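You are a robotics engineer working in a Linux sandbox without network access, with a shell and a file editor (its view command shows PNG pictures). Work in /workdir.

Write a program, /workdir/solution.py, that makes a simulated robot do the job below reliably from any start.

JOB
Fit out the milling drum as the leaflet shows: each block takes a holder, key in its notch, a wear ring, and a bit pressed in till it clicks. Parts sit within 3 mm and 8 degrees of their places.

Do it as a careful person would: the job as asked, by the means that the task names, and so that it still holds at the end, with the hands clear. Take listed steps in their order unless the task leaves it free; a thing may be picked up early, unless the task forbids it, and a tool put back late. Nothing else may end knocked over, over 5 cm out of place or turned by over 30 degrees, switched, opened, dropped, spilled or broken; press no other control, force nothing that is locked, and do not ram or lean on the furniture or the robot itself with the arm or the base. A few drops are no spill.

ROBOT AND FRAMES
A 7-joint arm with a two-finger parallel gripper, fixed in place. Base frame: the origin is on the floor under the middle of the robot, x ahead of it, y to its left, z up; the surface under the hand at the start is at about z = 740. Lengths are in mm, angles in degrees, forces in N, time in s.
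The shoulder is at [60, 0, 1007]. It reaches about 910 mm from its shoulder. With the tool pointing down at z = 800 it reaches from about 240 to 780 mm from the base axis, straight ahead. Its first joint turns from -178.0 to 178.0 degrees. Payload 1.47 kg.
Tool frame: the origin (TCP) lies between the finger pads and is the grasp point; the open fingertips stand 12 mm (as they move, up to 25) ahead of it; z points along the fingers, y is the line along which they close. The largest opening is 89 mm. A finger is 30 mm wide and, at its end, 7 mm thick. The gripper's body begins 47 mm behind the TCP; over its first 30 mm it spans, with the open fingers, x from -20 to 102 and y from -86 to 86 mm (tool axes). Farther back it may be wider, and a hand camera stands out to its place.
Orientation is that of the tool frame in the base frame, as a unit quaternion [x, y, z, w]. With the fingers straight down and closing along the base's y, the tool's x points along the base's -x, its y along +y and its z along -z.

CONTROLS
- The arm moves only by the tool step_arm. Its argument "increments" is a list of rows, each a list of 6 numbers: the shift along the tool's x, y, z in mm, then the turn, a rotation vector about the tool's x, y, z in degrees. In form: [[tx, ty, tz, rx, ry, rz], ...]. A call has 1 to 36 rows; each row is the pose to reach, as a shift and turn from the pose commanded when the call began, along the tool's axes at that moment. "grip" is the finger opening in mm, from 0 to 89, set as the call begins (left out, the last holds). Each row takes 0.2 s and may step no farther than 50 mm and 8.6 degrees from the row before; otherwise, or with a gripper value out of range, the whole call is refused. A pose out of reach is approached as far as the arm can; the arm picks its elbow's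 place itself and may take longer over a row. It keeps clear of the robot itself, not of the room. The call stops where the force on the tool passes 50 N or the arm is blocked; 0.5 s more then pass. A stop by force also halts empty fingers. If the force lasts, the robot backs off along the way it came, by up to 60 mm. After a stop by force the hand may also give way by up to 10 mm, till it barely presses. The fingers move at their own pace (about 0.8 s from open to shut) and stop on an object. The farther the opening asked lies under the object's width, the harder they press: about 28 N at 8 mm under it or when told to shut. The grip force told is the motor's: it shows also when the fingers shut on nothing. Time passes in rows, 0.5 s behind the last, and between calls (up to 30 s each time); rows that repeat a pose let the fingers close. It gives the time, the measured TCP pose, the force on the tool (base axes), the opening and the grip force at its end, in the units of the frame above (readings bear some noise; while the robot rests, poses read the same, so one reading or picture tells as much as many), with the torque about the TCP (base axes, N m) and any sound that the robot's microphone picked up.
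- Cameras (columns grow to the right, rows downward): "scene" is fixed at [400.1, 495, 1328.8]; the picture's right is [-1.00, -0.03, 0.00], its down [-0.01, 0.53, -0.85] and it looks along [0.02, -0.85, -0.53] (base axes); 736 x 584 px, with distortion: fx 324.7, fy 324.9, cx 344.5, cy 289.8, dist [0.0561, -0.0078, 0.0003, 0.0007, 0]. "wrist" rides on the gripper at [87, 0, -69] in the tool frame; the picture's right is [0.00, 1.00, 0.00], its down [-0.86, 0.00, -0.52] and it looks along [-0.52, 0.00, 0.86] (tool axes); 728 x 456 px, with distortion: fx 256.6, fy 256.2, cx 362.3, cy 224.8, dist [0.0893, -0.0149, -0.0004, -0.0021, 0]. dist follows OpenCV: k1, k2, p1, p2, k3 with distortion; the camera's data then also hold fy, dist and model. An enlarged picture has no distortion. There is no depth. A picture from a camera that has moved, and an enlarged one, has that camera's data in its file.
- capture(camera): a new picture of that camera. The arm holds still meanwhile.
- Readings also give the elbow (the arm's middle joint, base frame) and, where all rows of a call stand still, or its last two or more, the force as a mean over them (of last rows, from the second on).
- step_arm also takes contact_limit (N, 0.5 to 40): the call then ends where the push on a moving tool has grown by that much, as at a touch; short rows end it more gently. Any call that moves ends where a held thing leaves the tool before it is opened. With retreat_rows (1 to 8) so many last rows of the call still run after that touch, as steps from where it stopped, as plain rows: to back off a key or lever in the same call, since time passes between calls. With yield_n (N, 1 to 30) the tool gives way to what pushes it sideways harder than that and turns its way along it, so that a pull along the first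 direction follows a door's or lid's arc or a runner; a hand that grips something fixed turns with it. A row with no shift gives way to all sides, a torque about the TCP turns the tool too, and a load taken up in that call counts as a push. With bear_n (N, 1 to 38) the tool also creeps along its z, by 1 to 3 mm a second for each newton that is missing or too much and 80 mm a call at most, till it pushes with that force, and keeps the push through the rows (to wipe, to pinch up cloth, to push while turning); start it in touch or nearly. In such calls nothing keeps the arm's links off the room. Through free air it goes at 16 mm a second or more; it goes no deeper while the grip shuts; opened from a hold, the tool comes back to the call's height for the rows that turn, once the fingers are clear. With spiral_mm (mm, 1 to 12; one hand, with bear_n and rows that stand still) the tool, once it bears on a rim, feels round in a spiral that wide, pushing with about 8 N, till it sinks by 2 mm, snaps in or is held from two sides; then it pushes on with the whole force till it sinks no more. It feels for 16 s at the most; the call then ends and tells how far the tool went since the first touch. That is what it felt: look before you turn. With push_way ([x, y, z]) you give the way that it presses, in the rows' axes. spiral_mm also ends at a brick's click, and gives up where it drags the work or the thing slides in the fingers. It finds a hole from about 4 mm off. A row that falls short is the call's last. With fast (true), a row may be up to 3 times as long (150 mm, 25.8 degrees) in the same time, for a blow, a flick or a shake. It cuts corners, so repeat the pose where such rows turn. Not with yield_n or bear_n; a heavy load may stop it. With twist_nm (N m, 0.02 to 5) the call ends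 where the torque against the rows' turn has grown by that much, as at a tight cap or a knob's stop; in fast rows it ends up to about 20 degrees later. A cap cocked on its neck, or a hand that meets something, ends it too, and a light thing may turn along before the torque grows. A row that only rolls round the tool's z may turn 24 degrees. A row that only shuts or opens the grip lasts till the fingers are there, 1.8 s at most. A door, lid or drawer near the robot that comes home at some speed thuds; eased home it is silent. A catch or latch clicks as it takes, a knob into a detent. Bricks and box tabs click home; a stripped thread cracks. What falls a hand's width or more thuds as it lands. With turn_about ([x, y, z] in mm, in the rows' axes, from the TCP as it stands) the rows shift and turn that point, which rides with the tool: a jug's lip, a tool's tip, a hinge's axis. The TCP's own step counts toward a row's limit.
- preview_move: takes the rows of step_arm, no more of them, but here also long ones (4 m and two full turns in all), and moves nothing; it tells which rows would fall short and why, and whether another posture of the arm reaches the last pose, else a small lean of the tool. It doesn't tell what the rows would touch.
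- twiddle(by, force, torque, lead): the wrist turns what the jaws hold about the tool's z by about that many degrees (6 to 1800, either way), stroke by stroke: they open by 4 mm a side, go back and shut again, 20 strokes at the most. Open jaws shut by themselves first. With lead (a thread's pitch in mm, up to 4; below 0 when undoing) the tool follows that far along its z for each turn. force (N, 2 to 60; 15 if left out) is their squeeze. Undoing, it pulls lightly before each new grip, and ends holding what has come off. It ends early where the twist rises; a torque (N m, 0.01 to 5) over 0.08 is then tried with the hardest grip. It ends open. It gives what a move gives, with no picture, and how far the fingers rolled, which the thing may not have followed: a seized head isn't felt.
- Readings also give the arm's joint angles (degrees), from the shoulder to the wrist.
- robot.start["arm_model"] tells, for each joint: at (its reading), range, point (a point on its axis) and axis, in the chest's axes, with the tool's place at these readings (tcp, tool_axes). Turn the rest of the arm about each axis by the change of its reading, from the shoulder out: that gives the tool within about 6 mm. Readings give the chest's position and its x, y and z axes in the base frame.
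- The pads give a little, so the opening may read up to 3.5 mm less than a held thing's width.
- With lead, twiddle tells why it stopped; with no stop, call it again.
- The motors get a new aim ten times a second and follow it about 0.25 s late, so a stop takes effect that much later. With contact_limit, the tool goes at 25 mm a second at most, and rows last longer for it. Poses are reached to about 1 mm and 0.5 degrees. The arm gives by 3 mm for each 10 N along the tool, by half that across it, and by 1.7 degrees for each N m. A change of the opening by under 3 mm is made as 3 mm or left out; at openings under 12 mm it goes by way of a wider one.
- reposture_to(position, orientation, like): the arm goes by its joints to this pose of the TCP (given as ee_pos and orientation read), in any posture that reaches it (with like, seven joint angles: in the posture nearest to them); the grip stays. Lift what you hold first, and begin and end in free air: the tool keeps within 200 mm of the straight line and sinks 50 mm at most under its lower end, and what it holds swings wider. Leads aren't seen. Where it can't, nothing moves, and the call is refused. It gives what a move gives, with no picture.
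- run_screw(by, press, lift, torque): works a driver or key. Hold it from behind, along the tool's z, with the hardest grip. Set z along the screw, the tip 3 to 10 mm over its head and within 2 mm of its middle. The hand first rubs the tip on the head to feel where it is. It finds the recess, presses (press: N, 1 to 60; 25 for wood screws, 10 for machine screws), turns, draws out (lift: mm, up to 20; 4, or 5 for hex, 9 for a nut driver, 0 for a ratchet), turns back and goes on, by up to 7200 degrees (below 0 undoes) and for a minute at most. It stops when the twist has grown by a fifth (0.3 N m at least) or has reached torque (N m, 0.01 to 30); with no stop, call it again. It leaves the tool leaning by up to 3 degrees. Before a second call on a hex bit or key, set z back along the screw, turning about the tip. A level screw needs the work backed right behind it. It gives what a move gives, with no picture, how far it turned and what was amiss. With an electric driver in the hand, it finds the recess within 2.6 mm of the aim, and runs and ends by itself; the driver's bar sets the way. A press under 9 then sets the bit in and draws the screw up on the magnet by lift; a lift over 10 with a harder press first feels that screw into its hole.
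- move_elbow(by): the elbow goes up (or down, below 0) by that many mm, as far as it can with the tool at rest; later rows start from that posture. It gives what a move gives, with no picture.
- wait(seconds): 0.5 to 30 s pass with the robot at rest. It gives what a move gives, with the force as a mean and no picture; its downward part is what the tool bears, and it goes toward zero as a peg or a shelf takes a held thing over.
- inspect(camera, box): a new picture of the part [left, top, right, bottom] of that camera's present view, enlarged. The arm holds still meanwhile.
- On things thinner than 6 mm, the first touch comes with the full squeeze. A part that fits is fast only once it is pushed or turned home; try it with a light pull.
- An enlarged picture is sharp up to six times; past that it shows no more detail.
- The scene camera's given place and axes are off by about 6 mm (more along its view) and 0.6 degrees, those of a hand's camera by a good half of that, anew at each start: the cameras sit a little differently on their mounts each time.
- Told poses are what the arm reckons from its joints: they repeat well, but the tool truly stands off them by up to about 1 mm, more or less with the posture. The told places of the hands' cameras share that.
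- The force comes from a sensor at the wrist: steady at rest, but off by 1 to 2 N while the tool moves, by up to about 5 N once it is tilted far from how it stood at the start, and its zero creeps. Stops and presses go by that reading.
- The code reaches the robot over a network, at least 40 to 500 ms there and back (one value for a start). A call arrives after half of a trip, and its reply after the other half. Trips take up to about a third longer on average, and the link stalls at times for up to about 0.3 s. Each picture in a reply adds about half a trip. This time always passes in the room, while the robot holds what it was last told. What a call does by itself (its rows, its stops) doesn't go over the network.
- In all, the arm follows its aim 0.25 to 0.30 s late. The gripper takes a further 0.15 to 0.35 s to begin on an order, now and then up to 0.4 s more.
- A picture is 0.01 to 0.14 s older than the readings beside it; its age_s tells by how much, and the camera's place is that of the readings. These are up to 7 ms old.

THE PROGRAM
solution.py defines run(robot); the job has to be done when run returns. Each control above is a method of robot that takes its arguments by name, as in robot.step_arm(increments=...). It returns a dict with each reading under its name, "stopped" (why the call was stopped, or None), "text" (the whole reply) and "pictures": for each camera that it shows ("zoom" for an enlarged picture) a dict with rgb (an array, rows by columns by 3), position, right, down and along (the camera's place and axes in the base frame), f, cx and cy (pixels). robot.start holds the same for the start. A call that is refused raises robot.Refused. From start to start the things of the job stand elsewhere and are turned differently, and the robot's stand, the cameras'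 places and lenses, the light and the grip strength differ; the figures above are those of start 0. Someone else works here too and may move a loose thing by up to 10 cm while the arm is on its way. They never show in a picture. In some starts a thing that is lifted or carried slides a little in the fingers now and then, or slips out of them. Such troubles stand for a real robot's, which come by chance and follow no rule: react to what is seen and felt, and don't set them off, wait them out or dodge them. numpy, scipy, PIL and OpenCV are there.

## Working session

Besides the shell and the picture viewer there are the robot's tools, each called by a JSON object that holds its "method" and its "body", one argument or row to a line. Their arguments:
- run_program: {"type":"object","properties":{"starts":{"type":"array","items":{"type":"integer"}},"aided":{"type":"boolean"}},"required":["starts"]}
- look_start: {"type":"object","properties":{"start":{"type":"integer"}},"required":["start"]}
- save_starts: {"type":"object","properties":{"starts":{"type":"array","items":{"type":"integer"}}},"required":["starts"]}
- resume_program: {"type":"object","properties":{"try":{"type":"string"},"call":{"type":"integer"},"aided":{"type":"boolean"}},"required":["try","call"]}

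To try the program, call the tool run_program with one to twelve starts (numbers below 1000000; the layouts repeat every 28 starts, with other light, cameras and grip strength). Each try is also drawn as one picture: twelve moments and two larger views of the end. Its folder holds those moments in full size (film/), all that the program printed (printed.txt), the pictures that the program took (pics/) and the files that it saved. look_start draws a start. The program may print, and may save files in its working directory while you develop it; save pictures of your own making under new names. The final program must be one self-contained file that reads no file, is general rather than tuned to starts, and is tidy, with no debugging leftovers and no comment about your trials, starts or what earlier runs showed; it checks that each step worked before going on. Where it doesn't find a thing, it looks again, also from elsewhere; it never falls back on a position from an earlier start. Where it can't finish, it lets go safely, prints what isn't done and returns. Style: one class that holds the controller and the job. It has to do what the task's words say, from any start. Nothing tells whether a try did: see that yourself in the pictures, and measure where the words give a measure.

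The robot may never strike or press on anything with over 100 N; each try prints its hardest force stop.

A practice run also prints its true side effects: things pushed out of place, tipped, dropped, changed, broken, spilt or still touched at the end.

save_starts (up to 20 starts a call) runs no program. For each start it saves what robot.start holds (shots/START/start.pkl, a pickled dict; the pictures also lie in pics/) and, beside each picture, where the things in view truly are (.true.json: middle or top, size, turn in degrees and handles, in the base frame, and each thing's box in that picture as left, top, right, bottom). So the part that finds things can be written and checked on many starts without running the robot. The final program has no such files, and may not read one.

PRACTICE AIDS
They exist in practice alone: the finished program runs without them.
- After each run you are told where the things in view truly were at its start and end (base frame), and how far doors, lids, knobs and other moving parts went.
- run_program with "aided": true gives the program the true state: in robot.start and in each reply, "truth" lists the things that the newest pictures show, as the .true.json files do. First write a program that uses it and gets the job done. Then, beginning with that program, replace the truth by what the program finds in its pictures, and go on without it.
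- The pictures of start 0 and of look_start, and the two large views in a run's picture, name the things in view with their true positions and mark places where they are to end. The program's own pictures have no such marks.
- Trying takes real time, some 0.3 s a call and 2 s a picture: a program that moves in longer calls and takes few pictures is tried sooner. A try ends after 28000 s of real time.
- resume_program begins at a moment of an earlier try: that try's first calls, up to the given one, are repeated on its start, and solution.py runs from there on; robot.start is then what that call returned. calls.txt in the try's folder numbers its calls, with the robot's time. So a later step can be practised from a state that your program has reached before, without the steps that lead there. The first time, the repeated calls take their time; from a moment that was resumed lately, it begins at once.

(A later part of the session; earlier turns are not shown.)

{"method": "run_program", "body": {
  "starts": [18,27,20,3]
}}

```text
start 18: the program ran to its end; ended at 959 s after 516 calls; force stops 0; side effects: none; picture: runs/022_start18/film.png
truly, at the start (base frame, mm): bit holder middle [394.0, 348.0, 791.0], turned -42.0 degrees; wear ring middle [340.0, -146.0, 745.0], turned -127.0 degrees; bit holder middle [539.0, 373.0, 783.0], turned -121.0 degrees; wear ring middle [354.0, -287.0, 745.0], turned -148.0 degrees; bit holder middle [279.0, 534.0, 781.0], turned -86.0 degrees; wear ring middle [333.0, 61.0, 745.0], turned 108.0 degrees; bit holder middle [592.0, 417.0, 781.0], turned -177.0 degrees; wear ring middle [482.0, -147.0, 745.0], turned 62.0 degrees; cutter bit middle [335.0, -146.0, 763.0], turned 102.0 degrees; cutter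 bit middle [456.0, -175.0, 759.0], turned 44.0 degrees; cutter bit middle [293.0, -83.0, 759.0], turned -176.0 degrees; cutter bit middle [539.0, -106.0, 759.0], turned 67.0 degrees; bit block middle [571.0, -239.0, 760.0], turned -115.0 degrees
truly, at the end (base frame, mm): bit holder middle [480.0, 190.0, 874.0], turned -89.0 degrees; wear ring middle [340.0, -146.0, 745.0], turned -127.0 degrees; bit holder middle [516.0, 110.0, 865.0], turned -89.0 degrees; wear ring middle [502.0, 110.0, 904.0], turned 135.0 degrees; bit holder middle [443.0, 270.0, 879.0], turned -90.0 degrees; wear ring middle [462.0, 190.0, 911.0], turned 121.0 degrees; bit holder middle [551.0, 30.0, 853.0], turned -90.0 degrees; wear ring middle [542.0, 30.0, 892.0], turned -131.0 degrees; cutter bit middle [335.0, -146.0, 763.0], turned 102.0 degrees; cutter bit middle [499.0, 110.0, 913.0], turned 4.0 degrees; cutter bit middle [459.0, 190.0, 920.0], turned -33.0 degrees; cutter bit middle [540.0, 30.0, 903.0], turned -23.0 degrees; leaflet middle [802.0, 155.0, 873.0], turned -109.0 degrees
Setback: the holder isn't where it was.
Setback: found no way to take a holder.
Setback: found no way to take a ring.
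Setback: found no way to take a ring.
Setback: found no way to take a ring.
Setback: found no way to take a ring.
Setback: found no way to take a ring.
Setback: found no way to take a ring.
Not done: the ring of block 4, the bit of block 4.

start 27: the program ran to its end; ended at 621 s after 366 calls; force stops 0; side effects: none; picture: runs/022_start27/film.png
truly, at the start (base frame, mm): bit holder middle [411.0, 372.0, 766.0], turned 46.0 degrees; wear ring middle [366.0, -101.0, 745.0], turned -12.0 degrees; bit holder middle [294.0, 347.0, 781.0], turned -59.0 degrees; wear ring middle [614.0, -17.0, 745.0], turned 117.0 degrees; bit holder middle [276.0, 486.0, 781.0], turned -86.0 degrees; wear ring middle [315.0, 26.0, 745.0], turned -148.0 degrees; bit holder middle [300.0, 165.0, 781.0], turned -126.0 degrees; wear ring middle [636.0, -152.0, 745.0], turned 86.0 degrees; cutter bit middle [258.0, -127.0, 759.0], turned -70.0 degrees; cutter bit middle [310.0, 73.0, 759.0], turned 93.0 degrees; cutter bit middle [238.0, -296.0, 759.0], turned -139.0 degrees; cutter bit middle [372.0, -313.0, 759.0], turned -135.0 degrees; holder block middle [419.0, 486.0, 758.0], turned -92.0 degrees
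truly, at the end (base frame, mm): bit holder middle [393.0, 270.0, 879.0], turned -89.0 degrees; wear ring middle [452.0, 110.0, 903.0], turned 51.0 degrees; bit holder middle [430.0, 190.0, 874.0], turned -89.0 degrees; wear ring middle [493.0, 30.0, 892.0], turned 86.0 degrees; bit holder middle [501.0, 30.0, 853.0], turned -90.0 degrees; wear ring middle [315.0, 27.0, 745.0], turned -147.0 degrees; bit holder middle [466.0, 110.0, 865.0], turned -90.0 degrees; wear ring middle [412.0, 190.0, 911.0], turned 111.0 degrees; cutter bit middle [258.0, -127.0, 759.0], turned -70.0 degrees; cutter bit middle [372.0, -479.0, 759.0], turned -146.0 degrees; cutter bit middle [238.0, -296.0, 759.0], turned -139.0 degrees; cutter bit middle [372.0, -313.0, 759.0], turned -135.0 degrees; bit block middle [490.0, -185.0, 760.0], turned -90.0 degrees
Setback: the holder isn't where it was.
Setback: the arm didn't get where it was sent (no clear way).
Setback: the arm didn't get where it was sent (no clear way).
Setback: the arm didn't get where it was sent (no clear way).
Giving up: the arm didn't get where it was sent (no clear way).
Not done: the ring of block 4, the bit of block 1, the bit of block 2, the bit of block 3, the bit of block 4.

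start 20: the program ran to its end; ended at 940 s after 498 calls; force stops 0; side effects: none; picture: runs/022_start20/film.png
truly, at the start (base frame, mm): bit holder middle [349.0, 164.0, 781.0], turned -23.0 degrees; wear ring middle [323.0, -54.0, 745.0], turned -33.0 degrees; bit holder middle [476.0, 244.0, 791.0], turned 60.0 degrees; wear ring middle [490.0, -453.0, 745.0], turned 109.0 degrees; bit holder middle [628.0, 207.0, 781.0], turned -99.0 degrees; wear ring middle [381.0, -261.0, 745.0], turned -169.0 degrees; bit holder middle [622.0, 285.0, 781.0], turned 131.0 degrees; wear ring middle [395.0, -180.0, 745.0], turned 114.0 degrees; cutter bit middle [596.0, -315.0, 788.0], turned -164.0 degrees; cutter bit middle [437.0, -354.0, 759.0], turned -95.0 degrees; cutter bit middle [435.0, -173.0, 760.0], turned -88.0 degrees; cutter bit middle [703.0, -231.0, 789.0], turned 65.0 degrees; holder block middle [460.0, 385.0, 758.0], turned -90.0 degrees
truly, at the end (base frame, mm): bit holder middle [479.0, 90.0, 874.0], turned -91.0 degrees; wear ring middle [462.0, 90.0, 911.0], turned 86.0 degrees; bit holder middle [443.0, 170.0, 879.0], turned -90.0 degrees; wear ring middle [502.0, 10.0, 903.0], turned 52.0 degrees; bit holder middle [550.0, -70.0, 853.0], turned -91.0 degrees; wear ring middle [541.0, -70.0, 892.0], turned 145.0 degrees; bit holder middle [516.0, 10.0, 865.0], turned -90.0 degrees; wear ring middle [422.0, 170.0, 914.0], turned -137.0 degrees; cutter bit middle [499.0, 10.0, 914.0], turned -144.0 degrees; cutter bit middle [417.0, 170.0, 923.0], turned 21.0 degrees; cutter bit middle [458.0, 90.0, 920.0], turned -1.0 degrees; cutter bit middle [539.0, -70.0, 901.0], turned 10.0 degrees; bit block middle [614.0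, -227.0, 760.0], turned -71.0 degrees; leaflet middle [855.0, 67.0, 873.0], turned -102.0 degrees
Setback: the arm didn't get where it was sent (stopped in row 4: the held thing left the tool; the commanded pose is now the measured one).
Setback: the holder slipped out of the fingers.
The drum is fitted out.

start 3: the program ran to its end; ended at 318 s after 199 calls; force stops 0; side effects: none; picture: runs/022_start3/film.png
truly, at the start (base frame, mm): bit holder middle [576.0, 298.0, 791.0], turned 19.0 degrees; wear ring middle [434.0, -198.0, 745.0], turned -173.0 degrees; bit holder middle [534.0, 548.0, 781.0], turned -179.0 degrees; wear ring middle [640.0, -382.0, 745.0], turned 93.0 degrees; bit holder middle [423.0, 239.0, 781.0], turned 74.0 degrees; wear ring middle [476.0, -356.0, 745.0], turned -74.0 degrees; bit holder middle [775.0, 419.0, 781.0], turned -19.0 degrees; wear ring middle [432.0, -38.0, 745.0], turned -69.0 degrees; cutter bit middle [598.0, -134.0, 759.0], turned -116.0 degrees; cutter bit middle [436.0, -195.0, 763.0], turned 103.0 degrees; cutter bit middle [505.0, -267.0, 759.0], turned -138.0 degrees; cutter bit middle [806.0, -170.0, 759.0], turned -43.0 degrees
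truly, at the end (base frame, mm): bit holder middle [651.0, -20.0, 853.0], turned -90.0 degrees; wear ring middle [434.0, -198.0, 745.0], turned -173.0 degrees; bit holder middle [580.0, 140.0, 874.0], turned -90.0 degrees; wear ring middle [640.0, -382.0, 745.0], turned 93.0 degrees; bit holder middle [616.0, 60.0, 865.0], turned -91.0 degrees; wear ring middle [476.0, -356.0, 745.0], turned -74.0 degrees; bit holder middle [810.0, 352.0, 760.0], turned -122.0 degrees; wear ring middle [432.0, -38.0, 745.0], turned -69.0 degrees; cutter bit middle [598.0, -134.0, 759.0], turned -116.0 degrees; cutter bit middle [436.0, -195.0, 763.0], turned 103.0 degrees; cutter bit middle [505.0, -267.0, 759.0], turned -138.0 degrees; cutter bit middle [806.0, -170.0, 759.0], turned -43.0 degrees; holder block middle [677.0, 461.0, 758.0], turned -88.0 degrees; leaflet middle [916.0, 89.0, 873.0], turned -83.0 degrees
Setback: the holder isn't where it was.
Setback: the arm didn't get where it was sent (no clear way).
Setback: the arm didn't get where it was sent (no clear way).
Setback: the arm didn't get where it was sent (no clear way).
Giving up: the arm didn't get where it was sent (no clear way).
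Not done: the holder of block 4, the ring of block 1, the ring of block 2, the ring of block 3, the ring of block 4, the bit of block 1, the bit of block 2, the bit of block 3, the bit of block 4.
```

```bash
cd /workdir/dev; python3 s.py 022
```

```text
# 022_start3
[48 v20] key 0.33 138.00
[52 v21] key 6.42 138.00
[56 v22] key 9.43 0.00
   ( 105 [87 v29] plan fit holder at [419. 240. 741.] tilt 0 cost 0.6 pitch 0 w44 goal [633. 60. 829.] 0.9 )
[119 v35] refit holder 0.25 [0.5 -0.7 -0.9][-0.5 0.2 -0. ]
[119 v35] second thoughts 0.25 [-3.3 0.5 3.1][0.6 -0.4 -0. ]
[119 v35] !!! the holder isn't where it was
[141 v41] short [-2. 2.1 4.6][-0.2 0.2 0.3] [38. 60. 3. 42. 19. 75. -2.]
[185 v50] plan shift holder at [863. 320. 763.] tilt 90 cost 19.9 pitch 60 w49 goal [547. 406. 762.] 0.0
[194 v51] short [282.9 -17.8 166.1][5.8 2. 19.7] [32. 73. -9. 39. -17. 41. 76.]
[194 v51] !!! the arm didn't get where it was sent (no clear way)
[194 v51] short [-152.1 279.9 -8.2][-61. 18. 118.6] [32. 73. -9. 39. -17. 41. 76.]
[194 v51] short [-257.2 169.1 -69.6][-79.8 21.9 141.9] [32. 73. -9. 39. -17. 41. 76.]
[194 v51] short [204.3 -174.5 201.3][21. -2. -6.] [32. 73. -9. 39. -17. 41. 76.]
[195 v51] lowered [26.9 -13.8 -45.5][0. 0.1 -0. ] stopped in row 9: the force on the tool changed by as much a
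# 022_start18
[83 v27] plan shift holder at [537. 379. 824.] tilt 171 cost 12.2 pitch -150 w44 goal [460. -378. 763.] 0.0
[97 v29] in hand 0.80 [-4.7 -0. 22.9][0.3 90. -0.3]
[99 v29] lowered [-6.4 -0.9 -15.8][0.2 -0.5 0.4] stopped in row 2: the force on the tool changed by as much a
[115 v32] refit holder 0.16 [1.1 1. 1.3][-0.9 -0.2 -0. ]
[115 v32] second thoughts 0.26 [-40.9 -36.8 56.3][-51.1 70.8 15.9]
[115 v32] !!! the holder isn't where it was
   ( 161 [142 v40] plan fit holder at [407. -428. 741.] tilt 0 cost 0.6 pitch 15 w44 goal [534. 109. 829.] 0.9 )
[161 v43] !!! found no way to take a holder
[184 v51] key 31.72 15.00
   ( 217 [217 v58] plan fit holder at [282. 533. 741.] tilt 0 cost 0.6 pitch 15 w44 goal [469. 269. 847.] 0.8 )
[230 v60] in hand 0.59 [0.1 -0. -0.4][0. 0.2 -0. ]
   ( 289 [289 v72] plan fit ring at [353. -287. 740.] tilt 0 cost 0.9 pitch 0 w44 goal [505. 109. 900.] 0.9 )
[305 v74] in [-0.6 -0.1 2.3][0.3 0.1 -0.1] [-0.6, -0.2, 0.4]
[306 v74] on [-0.5 0. 2.2][-0.1 0.1 -0.3] [-0.4, -0.2, 0.2]
[309 v75] in hand 0.76 [-1.6 -0.3 1.2][-0. -8.8 0. ]
[316 v76] in [-0.5 -0.1 5.4][0.1 0.2 -0.4] [-0.5, -0.8, 0.1]
[317 v76] spiral [0.6 -1.8 -2.5][0.2 0.3 -2.2] None
   ( 325 [325 v79] plan fit ring at [333. 60. 740.] tilt 1 cost 4.6 pitch 0 w44 goal [466. 189. 908.] 0.9 )
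[337 v81] in [0.1 0.5 1.4][-0. -0.2 0.3] [-0.8, -0.4, 0.4]
[340 v82] !!! found no way to take a ring
[351 v86] !!! found no way to take a ring
[360 v90] !!! found no way to take a ring
[369 v94] !!! found no way to take a ring
[378 v98] !!! found no way to take a ring
[387 v102] !!! found no way to take a ring
[412 v112] refit bit 0.31 [-1.8 -0. -0.2][1.5 2.6 -0. ]
[412 v112] second thoughts 0.78 [1.4 -6.4 0. ][-1.2 -0.1 -159.9]
   ( 440 [440 v117] plan fit bit at [423. -139. 759.] tilt 90 cost 3.7 pitch 75 w38 goal [518. 109. 868.] 0.9 )
[456 v119] in [-0.3 -1.4 24.8][-0.3 0.3 -0.1] [1.0, -1.1, -6.3]
[457 v119] push [-0.6 -1.9 3.4][-2.2 0.7 0.1] 2.77 [-6.7, -2.2, 8.8] False
# 022_start20
   ( 45 [45 v20] plan fit holder at [629. 207. 740.] tilt 0 cost 0.4 pitch 0 w44 goal [564. -69. 814.] 1.0 )
[58 v22] in hand 0.57 [0.2 0.2 -0.2][-0. -0. 0.]
[60 v22] in [-0.1 0.4 3.7][0. -0. 0.] [-0.6, 0.0, -4.6]
[61 v22] on [-0.2 0.3 3.7][0. -0. 0.] [-1.1, 0.0, -5.0]
[64 v23] in hand 0.61 [1.4 0.9 -4.7][-0. 0.2 -0. ]
   ( 118 [118 v36] plan fit holder at [349. 166. 740.] tilt 0 cost 1.6 pitch 30 w44 goal [501. 91. 839.] 0.9 )
[129] STOP stopped in row 4: the held thing left the tool; the commanded pose is now the measured one
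[129 v37] short [-38. -121. -44.3][-8.6 -5.2 -72.3] [49. -16. 0. 137. -28. 75. -52.]
[129 v37] !!! the arm didn't get where it was sent (stopped in row 4: the held thing left the tool; the commanded pose is now the measured one)
   ( 236 [236 v63] plan fit ring at [380. -261. 740.] tilt 1 cost 0.5 pitch 0 w44 goal [542. -69. 888.] 1.0 )
[246 v65] in hand 0.79 [2.1 0.3 -1.7][-0. -3.8 -0. ]
[309 v78] plan shift bit at [475. -196. 748.] tilt 76 cost 5.5 pitch 90 w38 goal [452. -575. 758.] 0.0
   ( 373 [373 v91] plan fit bit at [702. -231. 740.] tilt 0 cost 1.3 pitch 0 w38 goal [552. -69. 855.] 1.0 )
[386 v93] in hand 0.62 [-0.9 -0.1 0.3][-0. -3.3 0. ]
[388 v93] in [0.1 0.3 40. ][0.2 -0.1 0.1] [-0.8, 0.4, -2.5]
[389] STOP stopped in row 1: it sank and bears again, or is held from two sides; the commanded pose is now the measured o
[389 v93] spiral [-0.7 0.4 20.3][0.1 0.6 -0.2] stopped in row 1: it sank and bears again, or is held from t
[390 v93] push [0.4 -0.6 3.5][0.1 0.5 -0.2] 2.96 [-0.6, 0.0, 9.6] False
   ( 421 [404 v96] plan fit bit at [596. -315. 739.] tilt 1 cost 1.7 pitch 15 w38 goal [517. 11. 868.] 0.9 )
[431 v101] refit bit 0.18 [1. -1.2 -2.5][-0.9 -2.7 0. ]
[431 v101] second thoughts 0.73 [-6.6 1.5 -1.9][1.6 -0.6 -18.6]
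# 022_start27
[42 v19] refit holder 0.35 [-0.1 -0.4 -0.7][-0.1 -0.3 -0. ]
[42 v19] second thoughts 0.35 [0. -0.4 -0.6][-0. -0.3 -0. ]
[42 v19] !!! the holder isn't where it was
   ( 123 [105 v34] plan fit holder at [302. 164. 741.] tilt 0 cost 1.8 pitch 15 w44 goal [483. 110. 828.] 0.9 )
[139 v41] key 27.39 21.00
[174 v48] plan shift holder at [412. 411. 752.] tilt 69 cost 11.8 pitch 90 w44 goal [529. -417. 762.] 0.0
[189 v50] lowered [-0.8 0.1 -5.1][0. -0.1 0.1] stopped in row 8: the force on the tool changed by as much a
[204 v53] refit holder 0.80 [4.9 2.8 0.3][0.1 -0.1 -0. ]
[209 v54] key 25.19 18.00
   ( 253 [253 v63] plan fit ring at [613. -16. 740.] tilt 2 cost 0.9 pitch 0 w44 goal [492. 30. 888.] 1.0 )
[265 v65] in hand 0.77 [0.6 0.4 -0.7][0.1 -3.7 -0. ]
[324 v78] plan shift bit at [261. 73. 756.] tilt 86 cost 7.4 pitch 90 w38 goal [402. -516. 759.] 0.0
   ( 352 [352 v82] plan fit ring at [314. 26. 741.] tilt 1 cost 6.7 pitch 0 w44 goal [375. 270. 911.] 0.8 )
[361 v83] short [187. -203.6 104.4][-48. -7.3 -158. ] [6. -24. 0. 173. 1. 31. 5.]
[361 v83] !!! the arm didn't get where it was sent (no clear way)
[361 v83] short [-169.3 409.3 68.5][0.6 -0.8 -129.3] [6. -24. 0. 173. 1. 31. 5.]
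[361 v83] short [-350.3 266. 68.4][0.6 -0.6 -99.3] [6. -24. 0. 173. 1. 31. 5.]
[361 v83] short [-435.4 51.5 68.4][0.7 -0.4 -69.3] [6. -24. 0. 173. 1. 31. 5.]
[362 v83] lowered [0.3 -0.4 -26. ][0. 0. 0.] stopped in row 18: the force on the tool changed by as much
```

```bash
cd /workdir/dev; ls; wc -l p*_*.py
```

```text
__pycache__
build.sh
cache
core.py
dbg.py
fit0.py
fit15.py
fitdrum.py
fitparts.py
grid.py
lib.py
m.py
mont.py
off.py
p1_base.py
p2_arm.py
p3_cam.py
p4_move.py
p5_find.py
p6_plan.py
p7_hand.py
p8_job.py
s.py
t1.py
t10.py
t11.py
t12.py
t13.py
t14.py
t15.py
t16.py
t17.py
t2.py
t3.py
t4.py
t5.py
t6.py
t7.py
t8.py
t9.py
tri.py
vv.py
x15.npy
x_drum.npy
  332 p1_base.py
  141 p2_arm.py
  180 p3_cam.py
  219 p4_move.py
  306 p5_find.py
  221 p6_plan.py
  321 p7_hand.py
  149 p8_job.py
 1869 total
```

```bash
cd /workdir/dev; cat p1_base.py p2_arm.py
```

```text
"""Fits out a milling drum: a holder, a wear ring and a cutter bit for each of its four blocks.

Lengths are in mm, angles in degrees, forces in N. Poses are 4 x 4 matrices in the base frame.
"""
from contextlib import suppress
from itertools import product
from types import SimpleNamespace

import cv2
import numpy as np
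from scipy import ndimage
from scipy.optimize import least_squares
from scipy.spatial import ConvexHull
from scipy.spatial.transform import Rotation

X, Y, Z = np.eye(3)


# ---------------------------------------------------------------- geometry

def unit(v):
    v = np.asarray(v, float)
    return v / (np.linalg.norm(v, axis=-1, keepdims=True) + 1e-12)


def pose(place=(0, 0, 0), turn=(0, 0, 0)):
    """The pose with this place and this rotation vector; either may be a stack."""
    place, turn = np.broadcast_arrays(np.asarray(place, float), np.asarray(turn, float))
    out = np.zeros(place.shape[:-1] + (4, 4))
    rotation = Rotation.from_rotvec(np.radians(turn).reshape(-1, 3))
    out[..., :3, :3] = rotation.as_matrix().reshape(place.shape + (3,))
    out[..., :3, 3] = place
    out[..., 3, 3] = 1
    return out


def spin(axis, angle):
    return pose(turn=np.multiply.outer(angle, axis))


def frame(place, z, x):
    """The pose at this place with this z axis, and its x axis as near as can be to x."""
    z = unit(z)
    y = unit(np.cross(z, x))
    out = pose(place)
    out[:3, :3] = np.c_[np.cross(y, z), y, z]
    return out


def inverse(T):
    return np.linalg.inv(T)


def apply(T, points):
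    return np.asarray(points, float) @ np.swapaxes(T[..., :3, :3], -1, -2) + (
        T[..., None, :3, 3] if T.ndim > 2 else T[:3, 3])


def turn_of(T):
    return Rotation.from_matrix(T[..., :3, :3]).as_rotvec(degrees=True)


def angle(a, b):
    return np.degrees(np.arccos(np.clip((unit(a) * unit(b)).sum(-1), -1, 1)))


def heading(v):
    return np.degrees(np.arctan2(v[..., 1], v[..., 0]))


def level(bearing):
    """The horizontal unit vector with this heading."""
    a = np.radians(bearing)
    return np.stack([np.cos(a), np.sin(a), 0 * a], -1)


def wrap(a):
    return (a + 180) % 360 - 180


def soft(value, edge, width):
    """A smooth step from 0 to 1 as the value passes the edge."""
    return np.clip(0.5 + (value - edge) / (2 * width), 0, 1)


def box(x, y, z):
    return np.array(list(product(x, y, z)), float)


def barrel(*profile):
    """The corners of a convex body of revolution with this (radius, height) profile."""
    return np.vstack([level(np.arange(0, 360, 22.5)) * r + Z * z for r, z in profile])


def solid(corners):
    """A convex body as its corners, its bounding planes and its bounding sphere."""
    planes = np.unique(ConvexHull(corners).equations.round(4), axis=0)
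    middle = (corners.min(0) + corners.max(0)) / 2
    return SimpleNamespace(corners=corners, planes=planes, middle=middle,
                           radius=np.linalg.norm(corners - middle, axis=1).max())


def placed(T, solids):
    back = inverse(T)
    return [SimpleNamespace(corners=apply(T, s.corners), planes=s.planes @ back,
                            middle=apply(T, s.middle), radius=s.radius) for s in solids]


def gap(points, solids, most=30.0):
    """The distance of each point from the nearest solid (below 0 inside), up to `most`."""
    flat = points.reshape(-1, 3)
    out = np.full(len(flat), float(most))
    low, high = flat.min(0) - most, flat.max(0) + most
    for s in solids:
        a, b = s.corners.min(0), s.corners.max(0)
        if (a > high).any() or (b < low).any():
            continue
        near = np.flatnonzero(((flat > a - most) & (flat < b + most)).all(1))
        depth = (s.planes[:, :3] @ flat[near].T + s.planes[:, 3:]).max(0)
        out[near] = np.minimum(out[near], depth)
    return out.reshape(points.shape[:-1])


def first_hit(origin, ways, solids, shrink=0.0):
    """How far rays from the origin along these unit vectors run till they meet a solid."""
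    out = np.full(len(ways), np.inf)
    for s in solids:
        to = s.middle - origin
        near = np.flatnonzero(to @ to - (ways @ to) ** 2 < s.radius ** 2)
        if len(near):
            rate = s.planes[:, :3] @ ways[near].T
            rate[np.abs(rate) < 1e-9] = 1e-9
            run = -(s.planes[:, :3] @ origin + s.planes[:, 3] + shrink)[:, None] / rate
            enter = np.where(rate < 0, run, 0).max(0)
            leave = np.where(rate > 0, run, np.inf).min(0)
            out[near] = np.minimum(out[near], np.where(enter < leave, enter, np.inf))
    return out


def skin(corners, pitch):
    """Points on the faces of a six-faced body whose corners are in the order of box()."""
    c = corners.reshape(2, 2, 2, 3)
    steps = [np.linspace(0, 1, int(np.linalg.norm(np.diff(c, axis=k), axis=-1).max() / pitch) + 2)
             for k in range(3)]
    t = np.array(list(product(*steps)))
    t = t[((t == 0) | (t == 1)).any(1)]
    w = np.stack([1 - t, t], -1)
    return np.einsum('ni,nj,nk,ijkd->nd', w[:, 0], w[:, 1], w[:, 2], c)


def line(a, b, count):
    """Edge points: rows of a place and a tangent."""
    a, b = np.asarray(a, float), np.asarray(b, float)
    t = np.linspace(0.1, 0.9, count)[:, None]
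    return np.hstack([a + t * (b - a), np.tile(unit(b - a), (count, 1))])


def circle(radius, centre, count, start=0, end=360):
    a = start + (np.arange(count) + 0.5) / count * (end - start)
    return np.hstack([level(a) * radius + centre, level(a + 90)])


def moved(T, edges):
    return np.hstack([apply(T, edges[:, :3]), edges[:, 3:] @ T[:3, :3].T])


# ---------------------------------------------------------------- the things of the job

BENCH_HEIGHT = 740.0

# The drum's frame lies on the bench under its middle, with x away from the side that the blocks
# lean to. A block's frame lies in the mouth of its bore, with z out of it and x to the notch.
BLOCKS = [pose(place) @ spin(Z, 180) @ spin(Y, lean) for place, lean in (
    ((63.9, -120, 108.1), 16), ((29.9, -40, 121.1), 22),
    ((-5.3, 40, 130.6), 28), ((-41.3, 120, 136.3), 34))]
BLOCK_FACE = np.vstack(
    [line((-29, -28, 0), (-29, 28, 0), 10), circle(14.1, 0, 24, 30, 330)]
    + [line((a, s * b, 0), (c, s * d, 0), count) for s in (1, -1) for a, b, c, d, count in (
        (-29, 28, 19, 28, 8), (19, 28, 29, 20, 3), (29, 20, 29, 5.6, 3), (14, 5.6, 29, 5.6, 4))])
DRUM = [solid(corners) for corners in (
    [box((-98.5, 98.5), (-207, 207), (0, 10))]
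    + [barrel((11, 10), (9, 19)) + (x, y, 0) for x in (-74, 74) for y in (-190, 190)]
    + [apply(pose((-78, 0, -216.5)) @ spin(Y, a), box((-26, 26), (-170, 170), (286, 300)))
       for a in (1, 11, 21, 31)]
    + [np.array([(x, y + t, z) for t in (-5, 5) for x, z in ((-85, 10), (85, 10), (85, 25),
                                                             (0, 60), (-85, 70))], float)
       for y in (-140, 140)]
    + [apply(T, box((-29, 29), (-28, 28), (-90, 0))) for T in BLOCKS])]

# The bench top reaches this far in the drum's frame; its back strip holds stores.
BENCH_X, BENCH_Y = (-220, 365), (-640, 640)
STORES = [solid(box((365, 800), (-900, 900), (0, 240))), solid(box((500, 800), (-900, 900), (0, 900)))]

# A part's frame lies in its underside with z along its axis; a holder's key is on its x side.
KEY = np.array([(x, y, z) for y in (-5, 5)
                for x, z in ((12, 23), (27, 23), (27, 60.4), (21.4, 67), (12, 67))], float)
KEY_EDGES = np.vstack(
    [line((a, y, b), (c, y, d), count) for y in (-5, 5) for a, b, c, d, count in (
        (27, 25, 27, 60.4, 8), (27, 60.4, 21.5, 67, 3), (21.5, 36, 21.5, 67, 6), (15, 24, 27, 24, 3))]
    + [line((x, -5, z), (x, 5, z), 3) for x, z in ((27, 60.4), (21.9, 67), (27, 23))])
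PROFILES = {
    'holder': [((11.7, 0), (13.7, 2), (13.7, 35)), ((22, 35), (22, 75.5), (20.5, 77)),
               ((13.4, 77), (13.4, 82), (12.4, 83))],
    'ring': [((22, 0), (22, 10))],
    'bit': [((8, 0), (9.7, 2), (9.7, 44)), ((19, 44), (19, 55.5)), ((15, 55.5), (15, 62)),
            ((17.2, 62), (9, 83)), ((8.5, 83), (5, 92), (0.3, 97))]}
RIMS = {
    'holder': ((11.7, 0), (13.7, 2), (22, 35), (22, 75.5), (20.5, 77), (13.4, 82), (10.4, 83)),
    'ring': ((21.8, 10), (14.2, 10)),
    'bit': ((8, 0), (19, 44), (19, 55.5), (17.2, 62), (9, 83))}
MIDDLE = {'holder': 50.0, 'ring': 5.0, 'bit': 55.0}
PARTS = tuple(PROFILES)

# How high a fitted part's underside lies over its block's face, and how far it has to go from
# where it begins to enter. A bit's retainer bites over the last stretch, and holds it there.
SEAT = {'holder': -35.0, 'ring': 42.0, 'bit': 8.0}
TRAVEL = {'holder': 35.0, 'ring': 6.0, 'bit': 40.0}
RETAINED = 20.0

# The wooden stands: half width, height and the radius of their four holes.
STANDS = {'holder stand': (70, 36, 15), 'bit stand': (65, 40, 11.2)}
LEAFLET_TOP = np.array([112.0, 0, 265])

SHAPES = {kind: [solid(barrel(*piece)) for piece in pieces] for kind, pieces in PROFILES.items()}
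SURFACE = {kind: np.vstack([s.corners for s in solids]) for kind, solids in SHAPES.items()}
SHAPES['key'] = [solid(KEY)]
SHAPES['leaflet'] = [solid(np.array([p + Y * y for y in (-210, 210)
                                     for p in (0 * X, LEAFLET_TOP, 193 * X)]))]
SHAPES.update({kind: [solid(box((-half, half), (-half, half), (0, height)))]
               for kind, (half, height, _) in STANDS.items()})
EDGES = {kind: np.vstack([circle(r, Z * z, int(r) + 8) for r, z in rims])
         for kind, rims in RIMS.items()}
EDGES['leaflet'] = np.vstack([line(-210 * Y, 210 * Y, 40)] + [
    line(Y * y, Y * y + 0.5 * LEAFLET_TOP, 14) for y in (-210, 210)])
EDGES.update({kind: np.vstack([moved(spin(Z, a), np.vstack([
    line((half, -half, height), (half, half, height), 8), circle(hole, (37, 37, height), 14)]))
    for a in (0, 90, 180, 270)]) for kind, (half, height, hole) in STANDS.items()})

# First guesses for the joints, each with the elbow's swivel; all but the first serve near the base.
POSTURES = ((0, (0, 0, 0, 110, 0, 65, 0)), (90, (80, 20, -70, 160, 35, 40, 0)),
            (-90, (-80, 20, 70, 160, -35, 40, 0)))
WRIST_CAMERA = frame((87, 0, -69.6), (-0.517, 0, 0.856), Y)
NO_PLAN = SimpleNamespace(cost=np.inf, thing=None, act=None)
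FAINT = 0.3     # if a picture bears out a smaller share of a model's edges, the thing isn't there
SURE = 0.42     # from this share on, a fit is believed
GOOD = 0.56     # from this share on, no other pose is tried
IN_VIEW = 9     # so many of the hand's pieces can show in the wrist camera


def fingertip(opening):
    """How far the fingertips stand ahead of the TCP at this opening."""
    return np.sqrt(51.7 ** 2 - (opening / 2 - 10) ** 2) - 26.5


def hand_pieces(opening):
    """The hand in the tool frame, as six-faced bodies, each with the pitch to sample it at."""
    y, z = opening / 2, fingertip(opening)
    corner = z - 60 - 20 * (opening / 89) ** 0.7
    link = np.array([(x, *p) for x in (-7, 7) for p in (
        (y + 12, z - 55), (y + 18, z - 42), (y + 38, corner - 14), (y + 51, corner + 3))])
    finger = [(box((-15.5, 15.5), (y, y + 7.5), (z - 40, z)), 4),
              (box((-8.5, 8.5), (y + 7.5, y + 14), (z - 40, z - 8)), 6),
              (box((-14, 14), (y + 2, y + 19), (z - 56, z - 38)), 8), (link, 8)]
    body = box((-25, 25), (-52, 52), (-155, -47))
    body[::2, 0] *= 1.5
    stalk = box((35, 88), (-6, 6), (-128, -112))
    stalk[4:, 2] += 32
    return finger + [(c * (1, -1, 1), pitch) for c, pitch in finger] + [
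        (body, 14), (stalk, 14), (box((76, 108), (-15, 15), (-99, -65)), 12),
        (box((-55, -30), (-18, 18), (-121, -80)), 12),
        (box((-42, 42), (-55, 55), (-280, -155)), 25)]


def grips(kind, first_roll=0.0):
    """The ways to hold a part: the tool's poses in the part's frame, their widths and their costs.

    They come as arrays by style and by roll about the part's axis. A style is a pitch about the
    closing line and a place on the pads; with a pitch above 0 the camera faces the part's foot.
    """
    styles = []
    for pitch in [-8, 8, *range(-60, 61, 15)] if kind == 'ring' else range(-165, 181, 15):
        sine, cosine = abs(np.sin(np.radians(pitch))), np.cos(np.radians(pitch))
        if kind == 'ring':
            # The pads' lowest corners stay just off the bench, so far to one side of the ring's axis.
            asides = {0: (15.5, 7.5, 23.5), 8: (10, 20), 15: (5.5, 13)}.get(
                abs(pitch), [(45 - abs(pitch)) / 5.5])
            places = [(5, np.copysign(1, pitch) * (15.5 - 3.5 * sine - aside * cosine),
                       3.5 * cosine - aside * sine, abs(pitch) / 15 + 0.5 * (k > 0))
                      for k, aside in enumerate(asides)]
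        elif kind == 'holder':
            places = [(57.5, 0, 12, 0), (57.5, 6, 8, 0.5), (57.5, -6, 8, 0.5), (66, 0, 7, 0.8)]
        else:
            places = [(50, 0, 13, 0), (50, 0, 8, 0.2), (50, 0, 4, 0.7)] + [
                (50, sign * side, 8, 0.2) for sign in (1, -1) for side in (5, 9.5)]
            if 45 <= abs(pitch) <= 135:
                places += [(24, 0, 7, 2.0), (12, 0, 7, 2.5)]
        styles += [(pitch, *place) for place in places]
    pitch, height, side, reach, cost = np.array(styles).T[..., None]
    rolls = first_roll + np.arange(0, 360, 15)
    centred = pose(height[..., None] * Z) @ spin(Z, rolls) @ spin(Y, 180 - pitch)
    widths = np.where(height < 44, 19.4, 38.0) if kind == 'bit' else np.full(height.shape, 44.0)
    bulge, across = np.zeros(centred.shape[:2]), level(rolls)[:, 1]
    if kind == 'holder':
        # The key may lie under a pad; unless it lies flat on it, the holder is apt to roll.
        x, y, z = np.moveaxis(apply(inverse(centred), KEY_EDGES[:, :3]), -1, 0)
        under = (np.abs(x + side[..., None]) < 16) & (z < reach[..., None] + 0.5)
        bulge = np.maximum(0, (np.abs(y) * under).max(-1) - 22)
        cost = cost + np.minimum(bulge, 1) * np.where(np.abs(across) > 0.99, 1, 4)
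    shift = np.stack(np.broadcast_arrays(-side, -np.sign(across) * bulge / 2,
                                         reach - fingertip(widths + bulge)), -1)
    return centred @ pose(shift), widths + bulge, cost + np.abs(pitch) / 90 + 0 * bulge


def overhang(kind, grip):
    """How far short of its seat a part is when the pads of this grip come down on the ring."""
    if kind != 'bit':
        return np.zeros(grip.shape[:-2])
    pad = apply(grip, skin(box((-15.5, 15.5), (0, 0.1), fingertip(38) - np.array([40, 0])), 2))
    over_ring = np.hypot(pad[..., 0], pad[..., 1]) < 13
    return np.maximum(0, 44.5 - np.where(over_ring, pad[..., 2], np.inf).min(-1))


def way_out(tools):
    """The most upward way along which the fingers slide off a part, for a tool pose or a stack."""
    closing = tools[..., :3, 1]
    return unit(Z - closing * closing[..., 2:])


def cheapest(plans):
    """The plan to prefer: a cheap one, that fits the part at once, of a part already looked at."""
    return min((plan for plan in plans if plan.cost < np.inf), default=NO_PLAN,
               key=lambda plan: plan.cost + 2 * (plan.act == 'shift') - 2 * plan.thing.examined)


class Trouble(Exception):
    """A step didn't work out."""


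class Lost(Trouble):
    """A step didn't work out, and a part has to be looked for again."""

    def __init__(self, why, thing):
        super().__init__(why)
        self.thing = thing


class DrumFitter:
    """The controller and the job."""

    def __init__(self, robot):
        self.robot = robot
        self.held = None                # the part in the fingers
        self.sounds = []
        self.read(robot.start)
        self.chest = pose(robot.start['chest position'])
        self.chest[:3, :3] = np.transpose(robot.start['chest axes'])
        self.arm = {key: np.array(value, float) for key, value in robot.start['arm_model'].items()}
        self.shoulder = apply(self.chest, self.arm['point'][1])
        self.lens = robot.start['pictures']['wrist']
        self.mount = np.eye(4)          # the wrist camera's true pose in its told pose
        self.wood = None                # the bench's colour in the wrist camera
        self.bench = BENCH_HEIGHT
        self.drum = None
        self.things = []
        self.mishaps = []               # tool poses at which something went wrong
        self.setbacks = {kind: np.zeros(len(BLOCKS)) for kind in PARTS}
        self.sound_up_to = None         # the last stage after which the drum was looked over

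    # ------------------------------------------------------------ the arm

    def read(self, reply):
        self.reply = reply
        self.tool = pose(reply['ee_pos'],
                         Rotation.from_quat(reply['orientation']).as_rotvec(degrees=True))
        self.joints = np.array(reply['joint angles'], float)
        self.opening = reply['gripper_width']
        self.sounds.append(str(reply.get('heard', '')))
        if self.held is not None and self.opening < 6:
            thing, self.held = self.held, None
            thing.pose = self.tool @ thing.in_hand
            raise Lost(f'the {thing.kind} slipped out of the fingers', thing)
        return reply

    def forward(self, joints):
        """For a stack of joint angles: the tool's poses, and the joints' points and axes."""
        arm = self.arm
        T = np.tile(self.chest, (len(joints), 1, 1))
        points, axes = [], []
        for point, axis, turned in zip(arm['point'], unit(arm['axis']), (joints - arm['at']).T):
            points.append(T[:, :3, :3] @ point + T[:, :3, 3])
            axes.append(T[:, :3, :3] @ axis)
            step = spin(axis, turned)
            step[:, :3, 3] = point - step[:, :3, :3] @ point
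            T = T @ step
        tool = frame(arm['tcp'], arm['tool_axes'][2], arm['tool_axes'][0])
        return T @ tool, np.stack(points, 1), np.stack(axes, 1)

    def solve(self, poses, q, swivel):
        """Joint angles near q for a stack of poses, with the elbow swung so many mm to the left,
        and the strain of each: 0 if easy, more near the arm's limits, infinite if out of reach."""
        left = unit(np.cross(Z, poses[:, :3, 3] - 247 * poses[:, :3, 2] - self.shoulder))
        for _ in range(20):
            T, points, axes = self.forward(q)
            aside = swivel - ((points[:, 3] - self.shoulder) * left).sum(1)
            miss = np.c_[poses[:, :3, 3] - T[:, :3, 3], 4 * turn_of(poses @ inverse(T)), 0.1 * aside]
            swing = np.radians(np.cross(axes, points[:, 3:4] - points)) @ left[..., None]
            swing[:, 3:] = 0
            J = np.concatenate([np.radians(np.cross(axes, T[:, None, :3, 3] - points)), 4 * axes,
                                0.1 * swing], 2)
            step = (J @ np.linalg.solve(J.transpose(0, 2, 1) @ J + 0.03 * np.eye(7),
                                        miss[..., None]))[..., 0]
            q = q + step * np.minimum(1, 25 / (np.abs(step).max(1, keepdims=True) + 1e-9))
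            q[:, 3] = np.clip(q[:, 3], 26, 179)
        q = wrap(q)
        strain = (np.maximum(0, 55 - q[:, 3]) / 25 + np.maximum(0, q[:, 3] - 145) / 20
                  + np.maximum(0, 25 - q[:, 5]) / 25 + np.maximum(0, q[:, 5] - 130) / 30
                  + np.maximum(0, np.abs(q[:, 4]) - 90) / 50
                  + np.maximum(0, np.abs(q[:, 6]) - 120) / 60 + np.abs(swivel) / 90
                  + np.maximum(0, np.abs(q[:, 1]) - 15) * (q[:, 3] > 140) / 20)
        low, high = self.arm['range'].T
        fine = ((np.linalg.norm(miss[:, :6], axis=1) < 1)
                & (q > low + 6).all(1) & (q < high - 6).all(1))
        return q, np.where(fine, strain, np.inf)

    def postures(self, poses, like=None):
        """The easiest joint angles for a stack of poses (or those near `like`), and their strain."""
        if like is not None:
            q = np.broadcast_to(like, (len(poses), 7))
            T, points, _ = self.forward(q)
            left = unit(np.cross(Z, T[:, :3, 3] - 247 * T[:, :3, 2] - self.shoulder))
            return self.solve(poses, q, ((points[:, 3] - self.shoulder) * left).sum(1))
        wrist = poses[:, :3, 3] - 247 * poses[:, :3, 2] - self.shoulder
        joints, strain = np.zeros((len(poses), 7)), np.full(len(poses), np.inf)
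        todo = np.arange(len(poses))
        for swivel, seed in POSTURES:
            q = np.tile(np.array(seed, float), (len(todo), 1))
            q[:, 0] += heading(wrist[todo])
            twist = inverse(self.forward(q)[0]) @ poses[todo]
            q[:, 6] = np.degrees(np.arctan2(twist[:, 1, 0] - twist[:, 0, 1],
                                            twist[:, 0, 0] + twist[:, 1, 1]))
            q, cost = self.solve(poses[todo], q, swivel)
            better = (cost < strain[todo]) | (swivel == 0)
            joints[todo[better]], strain[todo[better]] = q[better], cost[better]
            todo = np.flatnonzero((strain > 1.2) & (np.linalg.norm(wrist, axis=1) < 380))
            if not len(todo):
                break
        return joints, strain

    def follow(self, poses, pace=45.0, **options):
        """Moves the tool through these poses; returns why it was stopped, or None."""
        path, last = [], self.tool
        for T in poses:
            shift, turn = T[:3, 3] - last[:3, 3], turn_of(inverse(last) @ T)
            count = int(max(np.linalg.norm(shift) / pace, np.linalg.norm(turn) / 7.5)) + 1
            path += [pose(shift * t) @ last @ pose(turn=turn * t)
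                     for t in np.arange(1, count + 1) / count]
            last = T
        start = self.tool
        for k in range(0, len(path), 36):
            steps = inverse(start) @ np.array(path[k:k + 36])
            rows = np.hstack([steps[:, :3, 3], turn_of(steps)])
            if self.read(self.robot.step_arm(increments=rows.tolist(), **options))['stopped']:
                return self.reply['stopped']
            start = path[k:k + 36][-1]
        return None

    def offset(self, T):
        """How far the tool is from this pose, with a degree counted as 2 mm."""
        miss = inverse(self.tool) @ T
        return max(np.linalg.norm(miss[:3, 3]), 2 * np.linalg.norm(turn_of(miss)))

        self.read(self.robot.step_arm(increments=[[0.0] * 6], grip=float(np.clip(opening, 0, 89))))
```

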